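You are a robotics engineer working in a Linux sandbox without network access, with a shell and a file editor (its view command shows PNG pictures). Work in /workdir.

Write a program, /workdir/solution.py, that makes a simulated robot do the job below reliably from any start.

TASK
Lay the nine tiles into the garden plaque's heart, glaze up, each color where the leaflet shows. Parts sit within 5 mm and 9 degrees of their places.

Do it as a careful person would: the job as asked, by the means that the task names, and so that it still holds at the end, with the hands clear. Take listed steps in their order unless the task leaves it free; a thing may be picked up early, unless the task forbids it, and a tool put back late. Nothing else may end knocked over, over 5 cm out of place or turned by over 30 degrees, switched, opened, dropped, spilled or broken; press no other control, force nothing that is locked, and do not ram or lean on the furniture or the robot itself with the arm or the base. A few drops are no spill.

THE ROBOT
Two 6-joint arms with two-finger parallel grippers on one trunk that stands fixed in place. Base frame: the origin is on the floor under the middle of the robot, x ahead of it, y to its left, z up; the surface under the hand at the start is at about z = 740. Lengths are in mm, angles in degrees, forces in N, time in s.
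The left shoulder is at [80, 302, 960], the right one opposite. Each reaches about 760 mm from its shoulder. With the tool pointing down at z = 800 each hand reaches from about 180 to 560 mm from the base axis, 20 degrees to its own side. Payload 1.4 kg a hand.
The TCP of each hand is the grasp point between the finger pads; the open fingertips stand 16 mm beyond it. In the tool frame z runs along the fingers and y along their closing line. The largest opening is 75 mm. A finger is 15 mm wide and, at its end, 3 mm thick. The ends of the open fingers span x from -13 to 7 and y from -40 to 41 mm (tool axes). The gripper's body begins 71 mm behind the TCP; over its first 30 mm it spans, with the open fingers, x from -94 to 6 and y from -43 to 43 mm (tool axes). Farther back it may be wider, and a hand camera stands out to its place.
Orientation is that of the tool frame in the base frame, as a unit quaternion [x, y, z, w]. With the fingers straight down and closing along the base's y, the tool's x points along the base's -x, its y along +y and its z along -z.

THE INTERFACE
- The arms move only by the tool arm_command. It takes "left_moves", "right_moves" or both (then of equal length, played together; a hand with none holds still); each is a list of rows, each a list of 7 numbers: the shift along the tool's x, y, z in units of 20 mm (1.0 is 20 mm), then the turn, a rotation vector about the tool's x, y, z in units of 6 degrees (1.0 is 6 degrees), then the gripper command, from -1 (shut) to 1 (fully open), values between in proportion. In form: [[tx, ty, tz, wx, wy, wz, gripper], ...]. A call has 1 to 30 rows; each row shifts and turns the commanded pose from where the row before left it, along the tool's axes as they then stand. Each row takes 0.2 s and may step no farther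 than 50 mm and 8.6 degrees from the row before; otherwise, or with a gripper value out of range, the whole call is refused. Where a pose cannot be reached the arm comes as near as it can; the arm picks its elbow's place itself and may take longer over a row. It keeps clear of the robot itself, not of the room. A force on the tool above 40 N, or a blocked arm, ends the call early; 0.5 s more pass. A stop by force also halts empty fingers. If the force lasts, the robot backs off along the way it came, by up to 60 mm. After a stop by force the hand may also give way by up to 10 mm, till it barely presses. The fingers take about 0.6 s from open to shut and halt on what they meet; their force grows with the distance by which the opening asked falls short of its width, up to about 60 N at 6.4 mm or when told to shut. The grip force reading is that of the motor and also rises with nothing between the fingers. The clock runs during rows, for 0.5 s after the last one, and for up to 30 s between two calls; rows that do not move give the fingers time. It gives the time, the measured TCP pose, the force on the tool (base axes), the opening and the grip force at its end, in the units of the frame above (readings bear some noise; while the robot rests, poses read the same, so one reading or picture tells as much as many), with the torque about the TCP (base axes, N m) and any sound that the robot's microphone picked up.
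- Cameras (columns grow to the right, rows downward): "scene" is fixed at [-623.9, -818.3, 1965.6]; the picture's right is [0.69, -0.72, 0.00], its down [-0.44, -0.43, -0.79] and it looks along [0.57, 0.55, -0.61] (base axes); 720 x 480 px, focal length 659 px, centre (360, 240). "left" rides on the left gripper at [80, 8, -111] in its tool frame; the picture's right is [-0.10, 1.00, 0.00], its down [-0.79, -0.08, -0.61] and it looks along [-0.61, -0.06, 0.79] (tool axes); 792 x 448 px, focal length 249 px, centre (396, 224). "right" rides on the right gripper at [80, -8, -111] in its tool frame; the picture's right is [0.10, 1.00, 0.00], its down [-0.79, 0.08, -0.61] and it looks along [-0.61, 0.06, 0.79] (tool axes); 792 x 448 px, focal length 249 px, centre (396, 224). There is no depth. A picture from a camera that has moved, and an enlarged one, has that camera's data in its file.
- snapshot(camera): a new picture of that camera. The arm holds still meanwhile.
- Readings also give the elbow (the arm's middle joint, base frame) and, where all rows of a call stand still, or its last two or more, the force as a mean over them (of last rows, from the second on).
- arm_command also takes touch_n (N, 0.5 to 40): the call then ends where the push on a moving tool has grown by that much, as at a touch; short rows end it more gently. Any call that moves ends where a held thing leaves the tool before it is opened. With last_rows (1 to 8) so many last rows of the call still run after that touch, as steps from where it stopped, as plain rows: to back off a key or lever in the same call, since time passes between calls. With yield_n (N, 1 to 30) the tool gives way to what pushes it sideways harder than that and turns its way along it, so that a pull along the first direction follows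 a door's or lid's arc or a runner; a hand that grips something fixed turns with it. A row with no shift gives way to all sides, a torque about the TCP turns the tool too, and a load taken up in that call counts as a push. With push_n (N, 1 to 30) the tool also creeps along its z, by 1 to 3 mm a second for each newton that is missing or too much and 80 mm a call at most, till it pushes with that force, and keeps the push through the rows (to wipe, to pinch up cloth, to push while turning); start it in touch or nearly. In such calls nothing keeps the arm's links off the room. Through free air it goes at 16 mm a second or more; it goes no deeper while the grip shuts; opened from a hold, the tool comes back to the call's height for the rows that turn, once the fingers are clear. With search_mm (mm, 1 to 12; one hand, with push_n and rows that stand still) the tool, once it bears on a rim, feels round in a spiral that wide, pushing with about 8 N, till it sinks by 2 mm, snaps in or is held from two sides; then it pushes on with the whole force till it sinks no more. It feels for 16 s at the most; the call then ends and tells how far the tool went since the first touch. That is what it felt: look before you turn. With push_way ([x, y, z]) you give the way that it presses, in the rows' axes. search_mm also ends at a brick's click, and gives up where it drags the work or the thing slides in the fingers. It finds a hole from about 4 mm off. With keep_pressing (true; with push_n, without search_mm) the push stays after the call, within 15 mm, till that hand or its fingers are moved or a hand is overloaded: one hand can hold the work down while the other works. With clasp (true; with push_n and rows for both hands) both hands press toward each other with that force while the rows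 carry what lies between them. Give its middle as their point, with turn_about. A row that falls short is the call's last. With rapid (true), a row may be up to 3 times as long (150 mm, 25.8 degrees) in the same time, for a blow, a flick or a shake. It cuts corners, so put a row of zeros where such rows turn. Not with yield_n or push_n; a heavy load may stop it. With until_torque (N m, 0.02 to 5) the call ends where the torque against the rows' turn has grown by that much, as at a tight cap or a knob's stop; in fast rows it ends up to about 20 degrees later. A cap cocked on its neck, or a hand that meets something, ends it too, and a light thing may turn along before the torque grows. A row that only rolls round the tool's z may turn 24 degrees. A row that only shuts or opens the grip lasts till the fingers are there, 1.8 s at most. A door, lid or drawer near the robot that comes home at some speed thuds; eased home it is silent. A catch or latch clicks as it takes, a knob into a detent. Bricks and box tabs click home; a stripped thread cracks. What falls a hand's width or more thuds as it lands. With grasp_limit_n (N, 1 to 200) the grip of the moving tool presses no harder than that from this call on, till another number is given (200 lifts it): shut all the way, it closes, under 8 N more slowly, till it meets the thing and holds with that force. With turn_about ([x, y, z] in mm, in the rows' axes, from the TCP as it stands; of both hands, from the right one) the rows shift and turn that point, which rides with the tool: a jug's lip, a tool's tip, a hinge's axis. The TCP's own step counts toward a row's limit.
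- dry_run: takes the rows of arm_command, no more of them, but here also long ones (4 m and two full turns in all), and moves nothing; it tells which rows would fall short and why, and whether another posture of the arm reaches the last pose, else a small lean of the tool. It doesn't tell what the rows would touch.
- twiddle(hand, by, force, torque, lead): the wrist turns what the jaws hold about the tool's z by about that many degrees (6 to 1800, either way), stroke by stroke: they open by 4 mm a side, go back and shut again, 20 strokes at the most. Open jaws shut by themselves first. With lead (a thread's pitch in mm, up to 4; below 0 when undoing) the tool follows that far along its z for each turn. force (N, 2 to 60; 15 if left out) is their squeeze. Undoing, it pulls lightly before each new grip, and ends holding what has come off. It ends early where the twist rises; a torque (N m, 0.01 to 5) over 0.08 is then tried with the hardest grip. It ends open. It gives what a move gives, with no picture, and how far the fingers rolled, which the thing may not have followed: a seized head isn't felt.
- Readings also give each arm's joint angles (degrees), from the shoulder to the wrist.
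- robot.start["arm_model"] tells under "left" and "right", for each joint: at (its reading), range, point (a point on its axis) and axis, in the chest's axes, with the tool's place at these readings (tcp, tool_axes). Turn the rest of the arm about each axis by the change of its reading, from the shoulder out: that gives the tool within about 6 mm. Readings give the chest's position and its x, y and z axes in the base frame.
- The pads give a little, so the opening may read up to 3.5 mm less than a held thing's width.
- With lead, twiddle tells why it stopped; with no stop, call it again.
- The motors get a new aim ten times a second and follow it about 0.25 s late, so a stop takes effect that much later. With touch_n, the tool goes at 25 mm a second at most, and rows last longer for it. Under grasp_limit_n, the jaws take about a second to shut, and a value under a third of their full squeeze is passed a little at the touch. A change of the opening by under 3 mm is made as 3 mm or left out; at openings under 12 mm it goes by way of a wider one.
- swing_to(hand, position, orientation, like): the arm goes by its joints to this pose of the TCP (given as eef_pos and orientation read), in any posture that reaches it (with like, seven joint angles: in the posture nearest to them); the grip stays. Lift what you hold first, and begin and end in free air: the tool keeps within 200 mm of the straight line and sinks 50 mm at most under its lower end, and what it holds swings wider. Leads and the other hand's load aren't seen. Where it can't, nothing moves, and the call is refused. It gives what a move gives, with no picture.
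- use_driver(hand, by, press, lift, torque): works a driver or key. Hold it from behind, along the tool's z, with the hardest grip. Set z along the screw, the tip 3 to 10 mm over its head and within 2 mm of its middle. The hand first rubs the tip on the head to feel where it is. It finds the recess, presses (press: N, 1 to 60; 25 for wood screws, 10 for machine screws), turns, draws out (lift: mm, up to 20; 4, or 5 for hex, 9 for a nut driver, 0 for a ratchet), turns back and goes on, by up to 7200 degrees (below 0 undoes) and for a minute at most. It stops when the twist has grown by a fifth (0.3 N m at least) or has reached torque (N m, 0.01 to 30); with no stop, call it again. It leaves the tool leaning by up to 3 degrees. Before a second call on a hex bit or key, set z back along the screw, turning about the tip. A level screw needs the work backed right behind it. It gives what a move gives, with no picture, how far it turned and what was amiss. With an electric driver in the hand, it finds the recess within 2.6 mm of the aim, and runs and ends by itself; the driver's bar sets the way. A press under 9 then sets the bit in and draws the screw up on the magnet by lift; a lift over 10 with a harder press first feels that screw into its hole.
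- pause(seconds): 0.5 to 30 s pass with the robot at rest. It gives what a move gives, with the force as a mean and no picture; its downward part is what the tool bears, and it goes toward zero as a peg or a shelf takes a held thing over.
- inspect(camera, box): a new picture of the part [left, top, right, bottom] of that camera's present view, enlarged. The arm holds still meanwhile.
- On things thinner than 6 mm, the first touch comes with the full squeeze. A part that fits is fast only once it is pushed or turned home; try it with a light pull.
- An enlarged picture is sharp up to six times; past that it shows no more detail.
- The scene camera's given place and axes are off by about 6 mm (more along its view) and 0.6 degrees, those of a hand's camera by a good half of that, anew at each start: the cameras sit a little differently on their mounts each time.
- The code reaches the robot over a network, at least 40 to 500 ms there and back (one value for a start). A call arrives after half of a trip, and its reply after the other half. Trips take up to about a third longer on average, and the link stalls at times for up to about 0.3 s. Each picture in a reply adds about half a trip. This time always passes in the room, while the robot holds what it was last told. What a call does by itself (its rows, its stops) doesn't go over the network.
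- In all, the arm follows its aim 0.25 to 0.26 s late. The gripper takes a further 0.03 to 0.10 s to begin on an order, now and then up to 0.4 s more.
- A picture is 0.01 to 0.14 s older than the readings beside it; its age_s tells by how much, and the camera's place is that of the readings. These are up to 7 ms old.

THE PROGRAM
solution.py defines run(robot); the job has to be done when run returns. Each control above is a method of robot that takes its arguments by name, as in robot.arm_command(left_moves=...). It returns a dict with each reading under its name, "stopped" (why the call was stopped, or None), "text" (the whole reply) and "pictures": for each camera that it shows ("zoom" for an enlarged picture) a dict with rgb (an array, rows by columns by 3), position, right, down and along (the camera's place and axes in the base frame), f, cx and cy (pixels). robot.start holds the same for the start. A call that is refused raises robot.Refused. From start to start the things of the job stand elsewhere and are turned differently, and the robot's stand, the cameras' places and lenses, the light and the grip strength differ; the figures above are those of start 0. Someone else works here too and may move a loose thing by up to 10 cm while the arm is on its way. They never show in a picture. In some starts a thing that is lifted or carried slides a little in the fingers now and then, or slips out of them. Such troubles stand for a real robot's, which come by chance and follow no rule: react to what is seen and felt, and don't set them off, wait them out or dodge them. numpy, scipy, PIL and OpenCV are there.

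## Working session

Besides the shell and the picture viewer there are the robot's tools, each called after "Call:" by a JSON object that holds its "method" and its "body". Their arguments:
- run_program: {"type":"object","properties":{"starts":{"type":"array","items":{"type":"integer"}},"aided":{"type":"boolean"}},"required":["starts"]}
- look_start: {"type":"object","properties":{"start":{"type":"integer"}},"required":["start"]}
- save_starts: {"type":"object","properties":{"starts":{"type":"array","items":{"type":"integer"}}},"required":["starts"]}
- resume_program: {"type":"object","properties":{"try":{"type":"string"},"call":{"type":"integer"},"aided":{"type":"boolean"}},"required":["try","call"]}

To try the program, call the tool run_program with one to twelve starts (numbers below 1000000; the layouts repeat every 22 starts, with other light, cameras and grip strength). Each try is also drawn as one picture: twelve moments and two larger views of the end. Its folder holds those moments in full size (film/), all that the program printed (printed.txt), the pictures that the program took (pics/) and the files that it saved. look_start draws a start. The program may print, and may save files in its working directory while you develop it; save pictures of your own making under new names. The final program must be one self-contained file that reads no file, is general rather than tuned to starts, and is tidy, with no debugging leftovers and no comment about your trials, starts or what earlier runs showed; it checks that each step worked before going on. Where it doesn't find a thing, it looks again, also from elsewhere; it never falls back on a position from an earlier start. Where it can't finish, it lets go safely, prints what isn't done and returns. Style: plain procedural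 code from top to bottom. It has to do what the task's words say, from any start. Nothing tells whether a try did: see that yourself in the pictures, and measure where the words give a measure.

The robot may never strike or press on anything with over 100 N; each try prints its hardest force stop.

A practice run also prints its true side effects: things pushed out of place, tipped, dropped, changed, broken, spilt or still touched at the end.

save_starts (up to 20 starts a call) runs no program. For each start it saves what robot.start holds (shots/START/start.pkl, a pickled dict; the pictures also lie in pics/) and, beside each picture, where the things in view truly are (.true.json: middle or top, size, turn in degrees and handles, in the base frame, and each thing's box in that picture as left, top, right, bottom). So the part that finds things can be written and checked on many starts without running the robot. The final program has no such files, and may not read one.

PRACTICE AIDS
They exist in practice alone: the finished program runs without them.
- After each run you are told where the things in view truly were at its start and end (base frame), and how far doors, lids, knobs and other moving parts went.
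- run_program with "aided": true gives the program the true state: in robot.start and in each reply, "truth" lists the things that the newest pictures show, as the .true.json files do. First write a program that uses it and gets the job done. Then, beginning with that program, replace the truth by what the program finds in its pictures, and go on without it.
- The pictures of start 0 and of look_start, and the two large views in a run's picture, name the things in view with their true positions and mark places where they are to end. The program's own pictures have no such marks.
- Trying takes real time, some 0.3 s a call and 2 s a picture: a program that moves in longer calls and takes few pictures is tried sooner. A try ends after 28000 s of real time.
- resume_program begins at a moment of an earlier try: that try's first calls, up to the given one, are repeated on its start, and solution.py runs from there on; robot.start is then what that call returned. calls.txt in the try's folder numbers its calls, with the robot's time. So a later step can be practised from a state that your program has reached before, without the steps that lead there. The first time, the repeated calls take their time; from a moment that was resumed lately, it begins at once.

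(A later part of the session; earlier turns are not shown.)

```bash
cd /workdir; cat src/e_learn.py src/e_map.py src/f_watch.py src/g_survey.py
```

```text
# ---------------------------------------------------------------- learning the arms

def look(cell, arm, around=None):
    """A view from the hand's camera; with points given, enlarged around them."""
    if around is None:
        picture = cell.robot.snapshot(camera=arm.hand)["pictures"][arm.hand]
    else:
        lens = cell.robot.start["pictures"][arm.hand]
        size = np.array(lens["rgb"].shape[1::-1])
        pixels = project(make_view(lens, tool_of(arm) @ arm.mount), around)[0].clip(0, size)
        half = size * np.clip(((np.ptp(pixels, axis=0) + 24) / size).max(), 0.2, 1) / 2
        middle = ((pixels.min(0) + pixels.max(0)) / 2).clip(half, size - half)
        box = [int(round(v)) for v in (*(middle - half), *(middle + half))]
        picture = cell.robot.inspect(camera=arm.hand, box=box)["pictures"]["zoom"]
    tool, balanced = tool_of(arm), np.minimum(picture["rgb"] * arm.gains + 0.5, 255)
    return make_view(dict(picture, rgb=balanced), tool @ arm.mount, tool, arm.width)


def viewpoint(target, distance, heading, lean):
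    """A tool pose whose camera has the target clear of the fingers."""
    tool = tool_pose((0, 0, 0), heading, lean)
    return shifted(tool, target - apply(tool, np.array([80, 0, -111]) + distance * np.array([-0.26, 0, 0.966])))


def sight_fingers(cell, arm):
    """Find how the camera sits on the hand from where it sees the open fingers."""
    fingers = make_fingers(arm.width)
    tips = np.array([(6, y, z) for y in (-52, 52) for z in (-8, 24)], float)
    view = look(cell, arm, apply(tool_of(arm), tips))
    view.free[3:-3, 3:-3] = 1
    tries = []
    for depth in range(-18, 19, 2):
        view.camera = shifted(arm.mount, depth * arm.mount[:3, 2])
        score, pixel, _ = slide(view, fingers, [fingers.pose], int(0.1 * view.f), 0.004 * view.f)[0]
        expected, distance = project(view, np.zeros((1, 3)))
        tries.append((score, shifted(view.camera, view.camera[:3, :2] @ (expected[0] - pixel) * distance[0] / view.f)))
    view.camera = max(tries, key=lambda item: item[0])[1]
    fit(view, [fingers], [FIXED], [3, 3, 3, 0.3, 0.3, 0.3], [], (6, 4, 3, 2))
    if support(view, fingers, [], clear=0.65) < 0.88:
        return False
    arm.mount = view.camera
    return True


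def adjust(cell):
    """Fit the arms' joint offsets and the plaque's place to all its sightings; gives the miss that few exceed."""
    arms = [arm for arm in cell.arms if arm.sightings]
    spread = np.tile([3, 3, 3, 3, 3, 3, 1.5, 1.5, 1.5], len(arms))

    def misses(x):
        cell.plaque.pose = pose((x[0], x[1], TABLE), (0, 0, x[2]))
        for arm, own in zip(arms, x[3:].reshape(-1, 9)):
            arm.zero, arm.stand = own[:6], own[6:]
        gaps = [between(tool_at(arm, q), cell.plaque.pose @ seen @ inverse(arm.mount)) / (1, 1, 1, 0.3, 0.3, 0.3)
                for arm in arms for q, seen in arm.sightings]
        return np.r_[np.ravel(gaps), x[3:] / spread]

    frame = cell.plaque.pose
    start = np.concatenate([[*frame[:2, 3], bearing(frame[:3, 0])]] + [np.r_[arm.zero, arm.stand] for arm in arms])
    for loss in "linear", "cauchy":
        start = least_squares(misses, start, loss=loss, f_scale=3, max_nfev=15).x
    return np.quantile(np.abs(misses(start)), 0.95)


def sight_plaque(cell, arm):
    """Note where the camera sees the plaque, and balance the camera's colours on its grey."""
    view = look(cell, arm)
    cell.survey.append((arm, arm.q, copy(view)))
    score, found = find_plaque(view, cell.plaque, [])
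    if score < SURE:
        return False
    arm.sightings.append((arm.q, inverse(cell.plaque.pose) @ view.camera))
    floor = silhouette(view, apply(cell.plaque.pose, at_height(cell.plaque.outline, FLOOR)))
    grey = np.median(view.image[floor], axis=0) / arm.gains
    arm.gains = grey.max() / grey
    cell.plaque.pose = found
    adjust(cell)
    return True


def calibrate(cell, arm):
    """Look at the fingers and, from several postures, at the plaque."""
    s, mounted = SIDE[arm.hand], False
    for y in (0, 150 * s, -100 * s, 350 * s):
        mounted = mounted or sight_fingers(cell, arm)
        fly(cell, arm, viewpoint(np.array([500, y, TABLE]), 350, -35 * s, 18))
        if sight_plaque(cell, arm) and mounted:
            break
    if not (mounted and arm.sightings):
        raise Setback(f"the {arm.hand} camera did not find the plaque and its own fingers")
    middle = cell.plaque.pose[:3, 3] + RIM * UP
    azimuth = bearing(middle - shoulder(arm.hand))
    for distance, turn, lean in ((400, 0, 42), (270, 55 * s, 28), (200, 0, 30), (250, -35 * s, 25), (290, 30 * s, 8)):
        fly(cell, arm, viewpoint(middle, distance, azimuth + turn, lean))
        sight_plaque(cell, arm)
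    if len(arm.sightings) < 3:
        raise Setback(f"the {arm.hand} camera saw too little of the plaque")


# ---------------------------------------------------------------- mapping the table

MAP_CORNER, MAP_SHAPE = np.array([100, -800]), (848, 1600)
CLUTTER = TABLE + 70.0


def disc(radius):
    return cv2.getStructuringElement(cv2.MORPH_ELLIPSE, (2 * radius + 1,) * 2)


def map_cells(points):
    return np.int32(points[:, :2] - MAP_CORNER + 0.5).clip(0, np.subtract(MAP_SHAPE, 1))


def heights_at(heights, points):
    return heights[tuple(map_cells(points).T)]


def clearance(heights, points):
    return (points[:, 2] - heights_at(heights, points)).min()


def relief(cell, without=None):
    """Heights of the table, the plaque and the tiles, millimetre by millimetre."""
    plaque = cell.plaque
    shapes = [(apply(plaque.pose, at_height(outline, 0)), TABLE + height)
              for outline, height in ((arc((0, 0), RADIUS, 0, 354, 6), RIM), (plaque.outline, FLOOR))]
    shapes += [(footprint(tile, tile.pose), apply(tile.pose, tile.corners)[:, 2].max())
               for tile in cell.tiles if tile is not without and tile.pose is not None]
    heights = np.full(MAP_SHAPE, TABLE, np.float32)
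    for outline, height in shapes[:2] + sorted(shapes[2:], key=lambda shape: shape[1]):
        cv2.fillPoly(heights, [map_cells(outline)[:, ::-1].copy()], float(height))
    return heights


def tipped(heights, tile, frame):
    """The frame of a tile that lies on a face, let down on the relief and tipped as that makes it."""
    side = np.sign(frame[2, 2])
    sole = np.vstack([tile.brim * (scale, scale, -side) for scale in (0.9, 0.6, 0.3)])
    for _ in range(2):
        points = apply(frame, sole)
        planes = ConvexHull(np.vstack([np.c_[points[:, :2] - frame[:2, 3], heights_at(heights, points)], -UP])).equations
        normal, offset = np.split(min(planes[planes[:, 2] > 0.01], key=lambda plane: -plane[3] / plane[2]), [3])
        tilt = np.degrees(np.cross(side * frame[:3, 2], normal)).clip(-30, 30)
        frame = nudged(frame, np.r_[0, 0, (THICK / 2 - offset) / max(normal[2], 0.7) - frame[2, 3], tilt])
    return frame


def obstacles(cell, without):
    """Heights that the hand has to stay above: the relief with a margin, and whatever else may stand there."""
    clutter = cv2.dilate(cv2.erode(np.uint8(~cell.charted), disc(3)), disc(5))
    clutter = cv2.resize(clutter, MAP_SHAPE[::-1], interpolation=cv2.INTER_NEAREST)
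    return np.maximum(cv2.dilate(relief(cell, without), disc(4)), clutter * np.float32(CLUTTER))


def chart(cell, views):
    """Note, in squares of 4 mm, where the views show bare table or where the plaque or a tile lies."""
    shape = cell.charted.shape
    points = at_height(4.0 * np.indices(shape).reshape(2, -1).T + MAP_CORNER + 2, TABLE)
    known = heights_at(cv2.dilate(relief(cell), disc(20)), points) > TABLE
    offsets = points - cell.plaque.pose[:3, 3]
    around = ~known & (np.linalg.norm(offsets, axis=1) < 2.5 * RADIUS) & (offsets[:, 0] < RADIUS)
    for view in views:
        pixels, depth = project(view, points)
        pixels = pixels.reshape(*shape, 2)
        seen = (look_up(view.free, pixels).ravel() > 0) & (depth > 20)
        colours = look_up(cv2.blur(view.image, (3, 3)), pixels).reshape(-1, 3) + 1
        tints = colours / colours.sum(1)[:, None]
        if (seen & around).sum() > 1000:
            known |= seen & (np.linalg.norm(tints - np.median(tints[seen & around], axis=0), axis=1) < 0.03)
    cell.charted |= known.reshape(shape)


# ---------------------------------------------------------------- looking closely

def bodies_of(cell):
    return [cell.plaque, *cell.tiles]


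def surroundings(tile, frame, margin):
    return frame[:3, 3] + prism(arc((0, 0), np.hypot(*tile.outline.T).max() + margin, 0, 315, 45), -THICK / 2, THICK / 2)


def follow_camera(arm, view):
    """Take the fitted camera's word for where the hand is."""
    arm.drift = arm.drift + between(tool_of(arm), view.camera @ inverse(arm.mount))


def on_plaque(cell, tile):
    return np.hypot(*(tile.pose - cell.plaque.pose)[:2, 3]) < RADIUS


def see_plaque(cell, arm):
    """Find where the hand is from the plaque's edges, and then how the laid tiles lie."""
    plaque, bodies = cell.plaque, bodies_of(cell)
    view = look(cell, arm, apply(plaque.pose, plaque.corners))
    windows = narrowing(view, plaque.pose[:3, 3], 8)
    score = best_camera(view, plaque, cameras_near(view, plaque), 3 * CALIBRATED, bodies, windows)
    log('  plaque', round(score, 2), between(tool_of(arm), view.camera @ inverse(arm.mount)), 'drift', arm.drift[:3])
    if score < SEEN:
        plaque.lost = True
        raise Setback("the plaque is not where it was seen")
    follow_camera(arm, view)
    if arm.held:
        arm.held.pose = tool_of(arm) @ arm.hold
    for tile in cell.tiles:
        if tile.laid and mostly_shown(view, tile, bodies):
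            known = tile.pose
            frames = [known] + search(view, tile, known, range(-3, 4, 3), 5)[:1]
            if best_fit(view, tile, frames, 2 * LEVEL, FIXED, bodies, narrowing(view, known[:3, 3], 2)) < SURE:
                tile.pose = known
            if np.abs(between(known, tile.pose)).max() > 1: log('    moved', tile.name, between(known, tile.pose)[[0, 1, 5]], 'place', between(place_of(cell, tile), turned_like(tile, tile.pose, plaque.pose))[[0, 1, 5]])


def see_held(cell, arm, reach):
    """Find where the hand is over the plaque, and how the tile sits in it if that is within reach mm of how it sat."""
    tile = arm.held
    tile.pose = tool_of(arm) @ arm.hold
    see_plaque(cell, arm)
    view, tool, known = look(cell, arm, surroundings(tile, tile.pose, 2 * reach)), tool_of(arm), tile.pose
    # The fingers stand beside the tile and hide none of it; gleams on its creases would mislead about its distance.
    view.free[3:-3, 3:-3], view.creases = 1, False
    pad = apply(tool, PAD)
    frames = [known, shifted(known, -UP)] + search(view, tile, known, SLIGHT_TURN, reach)[:1]
    for angles in (), (-6, 6, -14, 14):
        frames += [pose(pad, angle * tool[:3, 1]) @ pose(-pad) @ frame for angle in angles for frame in frames[::2]]
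        score = best_fit(view, tile, frames, 3 * FREE, FIXED, bodies_of(cell), narrowing(view, pad, reach / 2))
        if score > 0.88:
            break
    log('  held', tile.name, round(score, 2), between(known, tile.pose), 'lvl', tile.pose[2, :2] * 57.3, 'depth %.1f' % (THICK / 2 - apply(inverse(tile.pose) @ tool, CORNER)[2]))
    if score < SEEN:
        tile.pose = known
        raise Setback(f"the {tile.name} tile is not seen in the fingers")
    arm.hold = inverse(tool) @ tile.pose


def ground(heights, tile, frame, scale):
    """The heights under the tile's outline, scaled about its middle."""
    return heights_at(heights, apply(frame, scale * tile.brim))


def let_down(view, tile, frame, level):
    """The frame settled on the level, along the line of sight."""
    pixel, frame = project(view, frame[None, :3, 3])[0][0], settled(tile, frame, level)
    frame[:3, 3] = at_level(view, pixel, frame[2, 3])
    return frame


def fit_resting(cell, view, tile, turns, reach, camera_spread):
    """Fit the tile resting on any level that is under it."""
    heights, frames, levels = relief(cell, tile), [], TABLE + np.array([0, FLOOR, THICK, RIM, FLOOR + THICK])
    starts = [let_down(view, tile, tile.pose, level) for level in levels]
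    shares = [np.mean(np.abs(ground(heights, tile, start, 0.85) - level) < 1) for start, level in zip(starts, levels)]
    for start, share in zip(starts, shares):
        if share >= min(0.25, max(shares)):
            frames += [start] + search(view, tile, start, turns, reach)[:3]
    return best_fit(view, tile, frames, 6 * LEVEL, camera_spread, bodies_of(cell), narrowing(view, start[:3, 3], 2.5))


def fit_propped(cell, view, tile, known, turns, score):
    """Put a tilted fit in place of the flat one, whose score is given, if the picture clearly favours it."""
    heights, flat, frames = relief(cell, tile), tile.pose, [tile.pose, known]
    if max(ground(heights, tile, frame, 1.2).max() for frame in frames) == TABLE:
        return score
    windows = narrowing(view, flat[:3, 3], 3)
    if score < 0.9 and not standing(tile):
        start = let_down(view, tile, known, ground(heights, tile, flat, 1).mean() + 3)
        for angle in range(0, 360, 45):
            frames += [nudged(flat, np.r_[0, 0, rise, tilt * direction(angle)]) for rise, tilt in ((3, 7), (7, 16))]
            beside = shifted(start, (6 + angle % 90 / 6) * direction(angle))
            frames += search(view, tile, beside, turns, 16, partial(tipped, heights, tile))[:2]
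    tilted = best_fit(view, tile, frames, 3 * FREE, FIXED, bodies_of(cell), windows)
    log('  propped? flat %.2f tilted %.2f' % (score, tilted), between(flat, tile.pose))
    if tilted < score + 0.05:
        tile.pose = flat
        return score
    flat = let_down(view, tile, tile.pose, np.quantile(ground(heights, tile, tile.pose, 0.85), 0.5, method="nearest"))
    raised = apply(tile.pose - flat, tile.corners)[:, 2]
    if np.ptp(raised) < 3.5 and np.abs(raised).min() < 4.5:
        best_fit(view, tile, [flat], 6 * LEVEL, FIXED, bodies_of(cell), windows)
    return tilted


def fit_tumbled(cell, view, tile, known, score, reach):
    """Put another side down than in the present fit, whose score is given, if the picture clearly favours it."""
    best = (score, tile.pose)
    for rest in tile.rests:
        if best[0] < 0.93:
            tile.pose = pose(known[:3, 3] - rest[:3, 3]) @ rest
            score = fit_resting(cell, view, tile, ANY_TURN, reach, FIXED)
            if standing(tile):
                score = best_fit(view, tile, [tile.pose], 2 * FREE, FIXED, bodies_of(cell), (12, 8, 5, 3, 2))
            score *= colour_match(view, tile)
            log('    rest', tile.name, rest[2], round(score, 2))
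            best = (score, tile.pose) if score > max(best[0] + 0.05, SURE) else best
    score, tile.pose = best
    return score


def locate(cell, arm, tile, turns, reach):
    """Look closely for a tile within reach mm of its pose and bring that up to date; gives how sure it is."""
    near = on_plaque(cell, tile)
    if near:
        see_plaque(cell, arm)
    view, known, tile.laid = look(cell, arm, surroundings(tile, tile.pose, reach)), tile.pose, False
    score = fit_resting(cell, view, tile, turns, reach, FIXED if near else CALIBRATED)
    score = fit_propped(cell, view, tile, known, turns, score)
    if turns == ANY_TURN:
        score = fit_tumbled(cell, view, tile, known, score * colour_match(view, tile), reach)
    log('  locate', tile.name, round(score, 2), between(known, tile.pose), 'cam', between(tool_of(arm) @ arm.mount, view.camera)[:3], 'place', between(cell.plaque.pose @ tile.place, turned_like(tile, tile.pose, cell.plaque.pose))[[0, 1, 2, 5]] if near else '', 'up %.1f' % tile.pose[2, 2])
    if score < SEEN:
        tile.pose = known
        return score
    follow_camera(arm, view)
    tile.pose = turned_like(tile, tile.pose, known)
    tile.laid = np.abs(apply(tile.pose, at_height(tile.outline, -THICK / 2))[:, 2] - TABLE - FLOOR).max() < 1
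    return score


# ---------------------------------------------------------------- finding the tiles

SURVEY = ((450, 200, 930, 35, 8), (420, 420, 930, -15, 10), (300, 350, 950, 0, 0), (330, 60, 950, -40, 0))


def survey(cell, arm):
    """Take pictures of the arm's half of the table."""
    s = SIDE[arm.hand]
    for x, y, z, heading, lean in SURVEY:
        fly(cell, arm, tool_pose((x, s * y, z), s * heading, lean))
        view = look(cell, arm)
        cell.survey.append((arm, arm.q, view))


def survey_views(cell):
    """The views taken since the last call, with their cameras where the calibration now puts them."""
    for arm, q, view in cell.survey:
        view.camera = nudged(tool_at(arm, q), -arm.drift) @ arm.mount
    views, cell.survey = [view for _, _, view in cell.survey], []
    return views


def apparent_size(view, tile, spot):
    ray = (spot - view.camera)[:3, 3]
    distance = np.linalg.norm(ray)
    return 1.8 * tile.radius * view.f / distance * np.sqrt(abs(ray[2]) / distance)


def spot_tile(tile, views):
    """Set the tile's pose from whichever of the views shows it best; unless that is beyond doubt it counts as lost."""
    spots = [(merit * min(1, apparent_size(view, tile, spot) / 35) ** 2, spot, view)
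             for view in views for merit, spot in likely_spots(view, tile, 2)]
    best = (0.4, None)
    for _, spot, view in sorted(spots, key=lambda item: -item[0])[:10]:
        view = copy(view)
        score = best_fit(view, tile, search(view, tile, spot, ANY_TURN, 22)[:3], 20 * LEVEL, CALIBRATED, [], (5, 3, 2))
        score *= colour_match(view, tile) * min(1, apparent_size(view, tile, spot) / 25) ** 0.5
        best = max(best, (score, tile.pose), key=lambda item: item[0])
        if score > 0.92:
            break
    log('spotted', tile.name, round(best[0], 2), best[1] is not None and (best[1][:2, 3], round(bearing(best[1][:3, 0]))))
    tile.lost, tile.pose = best[0] < 0.88, best[1]


def look_down(cell, point, turn=0):
    """Bring the handier arm's camera over the point, turned so much from the way that the arm reaches out."""
    arm = min(cell.arms, key=lambda arm: np.linalg.norm(shoulder(arm.hand) - point) - 100 * (not arm.parked))
    offset = point - shoulder(arm.hand)
    lean = np.clip((np.hypot(*offset[:2]) - 330) / 9, 12, 40)
    views = [viewpoint(np.r_[point[:2], TABLE], 270, bearing(offset) + turn + more, lean) for more in (0, 20, -20, 40, -40)]
    arm.goal = min(views, key=lambda view: max(4, strain(arm, view)))
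    fly(cell, arm, arm.goal)
    return arm


def regain_plaque(cell):
    """Look from several sides for the plaque, which someone may have moved with all that lies in it."""
    plaque = cell.plaque
    riders = [tile for tile in cell.tiles if tile.pose is not None and on_plaque(cell, tile)]
    for turn in 0, 35, -35:
        view = look(cell, look_down(cell, plaque.pose[:3, 3], turn))
        score, found = find_plaque(view, plaque, [tile for tile in riders if tile.laid])
        log('  REGAINED', round(score, 2), between(plaque.pose, found))
        if score > SURE and np.linalg.norm((found - plaque.pose)[:2, 3]) < 220:
            for tile in riders:
                tile.pose = found @ inverse(plaque.pose) @ tile.pose
            plaque.pose, plaque.lost = found, False
            return
    raise Setback("the plaque is nowhere to be seen")


def look_for(cell, arm, tile):
    """Look closely at where the tile was last known, and at the patches in view of its colour or of bare clay."""
    known, view, best = tile.pose, look(cell, arm), (SURE - 0.08, None, False)
    spots = likely_spots(view, tile, 3) + likely_spots(view, tile, 2, "clay")
    for spot in sorted([spot for _, spot in spots] + [known], key=lambda spot: np.hypot(*(spot - known)[:2, 3]) // 120):
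        tile.pose = spot
        best = max(best, (locate(cell, arm, tile, ANY_TURN, 25), tile.pose, tile.laid), key=lambda item: item[0])
        if best[0] > 0.88:
            break
    tile.lost, tile.laid = best[1] is None, best[2]
    tile.pose = known if tile.lost else best[1]
    chart(cell, [view])


def find_again(cell, tile):
    """Look for a lost tile about where it was last known, from several sides, and all over the table."""
    known = tile.pose
    for turn in 0, 35, -35, 0:
        if known is None or turn < 0:
            for arm in sorted(cell.arms, key=lambda arm: arm.parked):
                survey(cell, arm)
            spot_tile(tile, survey_views(cell))
        if tile.pose is not None:
            look_for(cell, look_down(cell, tile.pose[:3, 3], turn), tile)
        if not tile.lost:
            return
        tile.pose = known
    tile.steps += 4
    raise Setback(f"the {tile.name} tile is nowhere to be seen")
```

```bash
cd /workdir; cat src/h_plan.py
```

```text
# ---------------------------------------------------------------- planning

SPARE = 20.0
RELEASE = RIM + 4.0 - FLOOR
NUDGES = 3
LEANS = (0, 8, 15, 21, 27, 32, 37, 42, 46, 50, 53)


def place_of(cell, tile):
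    return cell.plaque.pose @ tile.place


def misfit(cell, tile):
    """How far the tile is from its place, as a share of the 5 mm and 9 degrees that are allowed."""
    if tile.lost or tile.pose[2, 2] < 0.5:
        return np.inf
    miss = between(turned_like(tile, tile.pose, cell.plaque.pose), place_of(cell, tile))
    return max((np.hypot(*miss[:2]) + abs(miss[5]) / 8) / 5, abs(miss[5]) / 9)


def in_place(cell, tile):
    """Whether the tile lies well within the limits, or just within them once pushing can do no more."""
    return tile.laid and misfit(cell, tile) < (0.8 if tile.nudges < NUDGES else 0.92)


def gap(a, b):
    """How far two convex outlines are apart; below zero, how deep they overlap."""
    return max(((q[None] - p[:, None]) * normals_of(p)[:, None]).sum(2).min(1).max() for p, q in ((a, b), (b, a)))


def strays_at(cell, tile, frame):
    """The other tiles that are out of their places and, seen from above, overlap this one in the frame."""
    return [other for other in cell.tiles if other is not tile and not other.lost and not in_place(cell, other)
            and gap(footprint(tile, frame), footprint(other, other.pose)) < -3]


def hand_points(width):
    """Points all over the underside of the fingers, the gripper's body and the camera, in the tool frame."""
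    behind, backs, thicks = (-15.6, -6, 12, 35, 62), (-4, -14, -31, -52, -92), (2.7, 4.5, 8, 18, 32)
    points = [(x, s * (width / 2 + y), -z) for z in np.r_[np.arange(-15.6, 20, 2.4), 27, 35, 48, 62]
              for x in np.linspace(np.interp(z, behind, backs), 6.5, 4)
              for y in (0, np.interp(z, behind, thicks)) for s in (1, -1)]
    points += [(x, y, z) for z, half in ((-70, 45), (-100, 48)) for x in range(-92, 9, 20)
               for y in np.linspace(-half, half, 5)]
    points += [(84 + x, y, -116 + z) for x, z in ((13, 0), (9, 9), (0, 13), (-30, -10)) for y in (-19, 0, 19)]
    return np.array(points, float)


HANDS = {opening: hand_points(opening) for opening in (0, OPEN)}


def true_grips(tile):
    """Ways to pinch the tile squarely near its middle, by two flat sides if it can be."""
    grips = []
    for heading in np.arange(0, 360, 7.5):
        along, across = direction(heading), direction(heading + 90)
        s, t = tile.outline @ along[:2], tile.outline @ across[:2]
        sides = s[t < t.min() + 0.2], s[t > t.max() - 0.2]
        low, high = max(side.min() for side in sides), min(side.max() for side in sides)
        at = np.clip(0, low + 12, high - 12) if high - low > 24 else (low + high) / 2
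        flats = sum(side.min() < at - 5 and side.max() > at + 5 for side in sides)
        if low < high + 1.5 and abs(at) < 13 and np.ptp(t) + SPARE < OPEN:
            grips.append(Record(heading=heading, point=at * along + (t.min() + t.max()) / 2 * across, depth=7.0,
                                width=np.ptp(t), opening=np.ptp(t) + SPARE, rough=False, cost=2 - flats + abs(at) / 8))
    return grips


def rough_grips(tile):
    """Pinches that meet the tile's sides aslant or off its middle; friction holds it well enough to fetch it."""
    points, normals = outline_points(tile.outline, 0.5)
    grips = []
    for heading in np.arange(0, 360, 7.5):
        along, across = direction(heading), direction(heading + 90)
        s, t = points @ along, points @ across
        for at in np.arange(max(-21, s.min() + 5), min(13, s.max() - 5), 3.0):
            touched = [np.argmax(np.where(np.abs(s - at) < 4, side * t, -np.inf)) for side in (1, -1)]
            slants = np.degrees(np.arcsin(normals[touched] @ along)) * (np.abs(s[touched] - at) > 3.4)
            middle = t[touched].mean()
            span = 2 * np.abs(t[np.abs(s - at) < 14] - middle).max()
            if max(*np.abs(slants), abs(slants.sum())) < 33 and span < OPEN - 9:
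                grips.append(Record(heading=heading, point=at * along + middle * across, depth=9.5,
                                    width=np.ptp(t[touched]), opening=min(OPEN, span + SPARE), rough=True,
                                    cost=4 + np.abs(slants).sum() / 12 + abs(at) / 7 + max(0, span - 55) / 4))
    return grips


def grip_pose(grip, lean):
    """The tool in the tile's frame, with the fingers' lowest corner at the grip's depth below the glaze."""
    tool = tool_pose((0, 0, 0), grip.heading, lean)
    return shifted(tool, np.r_[(grip.point - apply(tool, PAD))[:2], THICK / 2 - grip.depth - apply(tool, CORNER)[2]])


def awkwardness(way, frame, heights):
    """The cost of holding a tile this way while it lies in the frame; infinite if the hand cannot get there."""
    tool = frame @ way.tool
    return way.cost + strain(way.arm, tool) if clearance(heights, apply(tool, way.hand)) > 1.5 else np.inf


def ways_to_hold(cell, grips, frame, heights):
    """The ways that an arm can hold a tile that lies in the frame, with their costs, cheapest first."""
    found, side = [], np.sign(frame[2, 2])
    for grip in grips:
        hand = hand_points(grip.opening)
        for lean in LEANS:
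            tool = np.diag([1, 1, side, 1]) @ grip_pose(grip, lean) @ np.diag([1, side, 1, 1])
            for arm in cell.arms:
                way = Record(arm=arm, grip=grip, lean=lean, tool=tool, hand=hand, cost=grip.cost + (lean / 30) ** 2)
                found.append((awkwardness(way, frame, heights), way))
    return sorted((item for item in found if item[0] < np.inf), key=lambda item: item[0])


def varied(ways, count):
    """The first few of the ways, no two with the same arm and heading."""
    kinds = {}
    for _, way in ways:
        kinds.setdefault((way.arm.hand, way.grip.heading), way)
    return list(kinds.values())[:count]


def free_stops(heights):
    """Poses on the table, handy for the arms, with room to put a tile down and take it again."""
    room = cv2.distanceTransform(np.uint8(heights <= TABLE), cv2.DIST_L2, 3)
    spots = [np.array([x, y]) for x in range(275, 560, 25) for y in range(-500, 501, 25)]
    chosen = []
    for spot in sorted(spots, key=lambda spot: np.hypot(spot[0] - 380, 0.6 * spot[1])):
        if room[tuple(spot - MAP_CORNER)] > 75 and all(np.hypot(*(spot - other)) > 90 for other in chosen):
            chosen.append(spot)
    return [pose((*spot, TABLE + THICK / 2), (0, 0, turn)) for spot in chosen[:8] for turn in range(0, 360, 15)]


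def cheapest(options):
    cost, way, stop = min(options, key=lambda option: option[0], default=(np.inf, None, None))
    return (way, stop) if cost < np.inf else (None, None)


def plan_move(cell, tile):
    """The next move for the tile: a way to take it, and a stop on the table if that way cannot lay it."""
    heights, grips = obstacles(cell, tile), true_grips(tile)
    free = not strays_at(cell, tile, place_of(cell, tile))
    lays = ways_to_hold(cell, grips, shifted(place_of(cell, tile), (RELEASE + 4) * UP), heights) if free else []
    takes = ways_to_hold(cell, grips, tile.pose, heights)
    options = [(laying + taking / 2, take, None) for taking, take in takes for laying, lay in lays
               if lay.arm is take.arm and lay.lean == take.lean
               and (lay.grip.heading - take.grip.heading) % 360 in tile.turns]
    if not takes or takes[0][0] > 8:
        takes = sorted(takes + ways_to_hold(cell, rough_grips(tile), tile.pose, heights), key=lambda item: item[0])
    if takes and (lays or on_plaque(cell, tile)):
        for stop in free_stops(heights):
            onward = min([15] + [awkwardness(way, stop, heights) for way in varied(lays, 3)])
            options += [(2.5 + onward + (awkwardness(way, tile.pose, heights) + awkwardness(way, stop, heights)) / 3,
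                         way, stop) for way in varied(takes, 5)]
    return cheapest(options)


def plan_flip(cell, tile):
    """A way to take a tile that lies glaze down, and a stop where to stand it up a little past upright.

    If the hand cannot lean enough for that where the tile lies, the stop is one where it can.
    """
    heights, options = obstacles(cell, tile), []
    takes, stops = ways_to_hold(cell, true_grips(tile), tile.pose, heights), free_stops(heights)
    for stop, way in product(stops, varied([(cost, way) for cost, way in takes if way.lean >= 50], 8)):
        tool = tool_pose(stop[:3, 3], bearing(stop[:3, 0]), way.lean - 100)
        upright = tool @ inverse(way.tool)
        lowest = min(apply(upright, tile.corners)[:, 2].min() - 5, apply(tool, way.hand)[:, 2].min() - 9)
        upright = shifted(upright, (TABLE - lowest) * UP)
        cost = awkwardness(way, tile.pose, heights) + awkwardness(way, upright, heights) + (upright[2, 3] - TABLE) / 6
        options.append((cost, way, upright))
    for stop, way in product(stops, varied(takes, 3)):
        stop = stop @ pose(turn=(180, 0, 0))
        onward = strain(way.arm, stop @ way.tool @ pose(turn=(0, way.lean - 50, 0)))
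        options.append((40 + onward + awkwardness(way, stop, heights), way, stop))
    return cheapest(options)


def wall_gap(cell, tile, frame):
    """How far the tile, in this frame, keeps from the wall of the heart."""
    outline = apply(inverse(cell.plaque.pose) @ frame, at_height(tile.outline, -THICK / 2))[:, :2]
    return min(cv2.pointPolygonTest(np.float32(cell.plaque.outline), point, True) for point in outline.tolist())


def seats(cell, tile):
    """Two frames near the tile's place: one well clear of the laid tiles, and one where it falls in best."""
    laid = [footprint(other, other.pose) for other in cell.tiles if other.laid and other is not tile]

    def moved(shift):
        return shifted(place_of(cell, tile), np.r_[shift, 0])

    def from_tiles(shift):
        return min([9] + [gap(apply(moved(shift), at_height(tile.outline, 0))[:, :2], other) for other in laid])

    def coming_down(shift):
        return max(0, 4.5 - from_tiles(shift)) ** 2 + 0.03 * shift @ shift

    def falling_in(shift):
        return (max(0, 1.9 - wall_gap(cell, tile, moved(shift))) ** 2 + 0.2 * max(0, 1.2 - from_tiles(shift)) ** 2
                + 0.05 * shift @ shift + max(0, np.hypot(*shift) - 1.5) ** 2)

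    start = dict(initial_simplex=[(0, 0), (1, 0), (0, 1)], xatol=0.05)
    shifts = [minimize(cost, np.zeros(2), method="Nelder-Mead", options=start).x for cost in (coming_down, falling_in)]
    log('  entry', shifts[0], 'seat', shifts[1], 'wall %.1f tiles %.1f' % (wall_gap(cell, tile, moved(shifts[1])), from_tiles(shifts[1])))
    return [moved(shift) for shift in shifts]


def pushes(tile, target):
    """Pushes on the tile's sides toward the target: square with the shut fingers, or aslant with an open one's pad.

    Gives the share of the way that each leaves, the point and the normal of the side, the stroke and the opening.
    """
    weights, spread = np.array([1, 1, 0.55]), 0.9 * tile.radius
    miss = between(turned_like(tile, tile.pose, target), target)[[0, 1, 5]] * weights
    points, normals = outline_points(tile.outline, 7)
    for (point, normal), skew in product(zip(apply(tile.pose, points), normals @ tile.pose[:3, :3].T), (0, -40, 40)):
        along = direction(bearing(-normal) + skew)
        lever = np.cross(UP, point - tile.pose[:3, 3])[:2] / spread
        force = np.linalg.solve(np.eye(2) + np.outer(lever, lever), along[:2])
        motion = np.r_[force, np.degrees(lever @ force / spread)] * weights
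        length = np.clip(miss @ motion / (motion @ motion), 0, 20)
        left = np.linalg.norm(miss - length * motion) / np.linalg.norm(miss)
        if left < 0.87:
            yield left + abs(skew) / 400, point, direction(bearing(normal)), length * along, OPEN if skew else 0


def shoves(cell, tile):
    """Pushes toward the tile's middle, the better if they leave it where it is easy to take; given as by pushes."""
    heights, solid, grips, side = obstacles(cell, tile), relief(cell, tile), true_grips(tile), np.sign(tile.pose[2, 2])
    points, normals = outline_points(tile.outline, 9)
    for point, normal in zip(apply(tile.pose, points * (1, 1, side)), normals @ tile.pose[:3, :3].T):
        normal, along = direction(bearing(normal)), direction(bearing(tile.pose[:3, 3] - point))
        frame, reached = tipped(solid, tile, tile.pose), []
        for length in range(5, 51, 5) if normal @ along < -0.9 else ():
            height, frame = frame[2, 3], tipped(solid, tile, shifted(frame, 5 * along))
            if frame[2, 3] > height + 0.7 or clearance(heights, apply(frame, tile.corners)) < -RIM - 1:
                break
            if length % 10 == 0:
                ease = min([16] + [cost for cost, _ in ways_to_hold(cell, grips, frame, heights)])
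                reached.append((ease / 8 + length / 100 + 2 * (1 + normal @ along), length))
        if reached:
            yield min(reached)[0], point, normal, (min(reached)[1] + 3) * along, 0


def topples(tile):
    """Pushes at the top of a standing tile, the better the one that makes it fall glaze up; given as by pushes."""
    for side in 1, -1:
        face, normal = apply(tile.pose, at_height(tile.outline, side * THICK / 2)), side * tile.pose[:3, 2]
        top, normal = face[face[:, 2] > face[:, 2].max() - 3].mean(0), direction(bearing(normal))
        yield 1 - side, top, normal, -26 * normal, 0


def touching(attitude, opening, point, along, depth):
    """The tool so turned, placed for a finger to meet this point of a glaze's edge and reach so far below it."""
    points = apply(attitude, HANDS[opening][HANDS[opening][:, 2] > -20])
    if opening:
        points = points[points @ along < np.median(points @ along)]
    bottom = points[:, 2].min()
    low = points[points[:, 2] < bottom + depth - 1.5]
    front = low[low @ along > (low @ along).max() - 1.5]
    contact = front.mean(0) + ((front - front.mean(0)) @ along).max() * along
    return shifted(attitude, point - (*contact[:2], bottom + depth))


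def plan_push(cell, tile, choices):
    """The best of these pushes that the fingers have room for, or None."""
    heights, options = obstacles(cell, tile), []
    for (left, point, normal, stroke, opening), slant, lean in product(
            choices, (-120, -105, -90, -75, -60, 60, 75, 90, 105, 120), LEANS[:-2]):
        touch = touching(tool_pose((0, 0, 0), bearing(normal) + slant, lean), opening, point, -normal, 9)
        ends = [shifted(touch, share * stroke) for share in (5 / (stroke @ normal), 1)]
        lack = max(0, 3.5 - min(clearance(heights, apply(end, HANDS[opening])) for end in ends))
        start, end = (shifted(end, lack * UP) for end in ends)
        cost = 8 * left + lack / 3 + abs(abs(slant) - 90) / 30 + (lean / 40) ** 2
        options += [Record(cost=cost + strain(arm, start) / 2 + strain(arm, end) / 2, arm=arm, opening=opening,
                           tip=inverse(tile.pose) @ start @ FINGERTIP, stroke=(end - start)[:3, 3])
                    for arm in cell.arms if lack < 4.6]
    return min((push for push in options if push.cost < np.inf), key=lambda push: push.cost, default=None)


def out_of_easy_reach(cell, tile):
    if min(np.hypot(*(tile.pose[:3, 3] - shoulder(hand))[:2]) for hand in SIDE) < 560:
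        return False
    return all(cost > 4.5 for cost, _ in ways_to_hold(cell, true_grips(tile), tile.pose, obstacles(cell, tile)))


def strokes(tile, heights, azimuth):
    """Points behind the tile from which it can be drawn in along the azimuth, with their normals, strokes and gains."""
    points, normals = outline_points(tile.outline, 6)
    for point, normal in zip(apply(tile.pose, points), normals @ tile.pose[:3, :3].T):
        aslant = (bearing(normal) - azimuth + 180) % 360 - 180
        along = -direction(bearing(normal) - np.clip(aslant, -15, 15))
        lever = abs(np.cross(point - tile.pose[:3, 3], along)[2]) / tile.radius
        free = [way for way in range(20, 71, 10) if clearance(heights, apply(tile.pose, points) + way * along) > 5]
        if abs(aslant) < 85 and lever < 0.8 and 20 in free:
            stroke = max(free) * along
            yield np.r_[point[:2], TABLE + THICK], normal, stroke, -stroke @ direction(azimuth) * (1 - lever)


def plan_pull(cell, tile):
    """The best stroke that draws a far tile toward an arm, with the shut fingers hooked behind it, or None."""
    heights, solid, options = obstacles(cell, tile), relief(cell), []
    for arm in cell.arms:
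        azimuth = bearing(tile.pose[:3, 3] - shoulder(arm.hand))
        for (point, normal, stroke, gain), lean, roll, depth in product(
                strokes(tile, heights, azimuth), (36, 42, 48, 51, 54, 57, 60), range(-90, 91, 30), (9, 5.5)):
            touch = touching(tool_pose((0, 0, 0), azimuth, lean) @ pose(turn=(0, 0, roll)), 0, point, -normal, depth)
            start = shifted(touch, -depth / 3 * direction(bearing(stroke)))
            cost = strain(arm, start) / 2 + (lean / 45) ** 6 + abs(roll) / 90 - gain / 8 - depth
            if cost < np.inf and clearance(solid, apply(start, HANDS[0])) > -3 and all(
                    clearance(heights, apply(start, HANDS[0]) + share * stroke) > 3 for share in (0, 0.3, 0.6, 1)):
                options.append(Record(cost=cost, arm=arm, tip=inverse(tile.pose) @ start @ FINGERTIP, stroke=stroke))
    return min(options, key=lambda pull: pull.cost, default=None)
```

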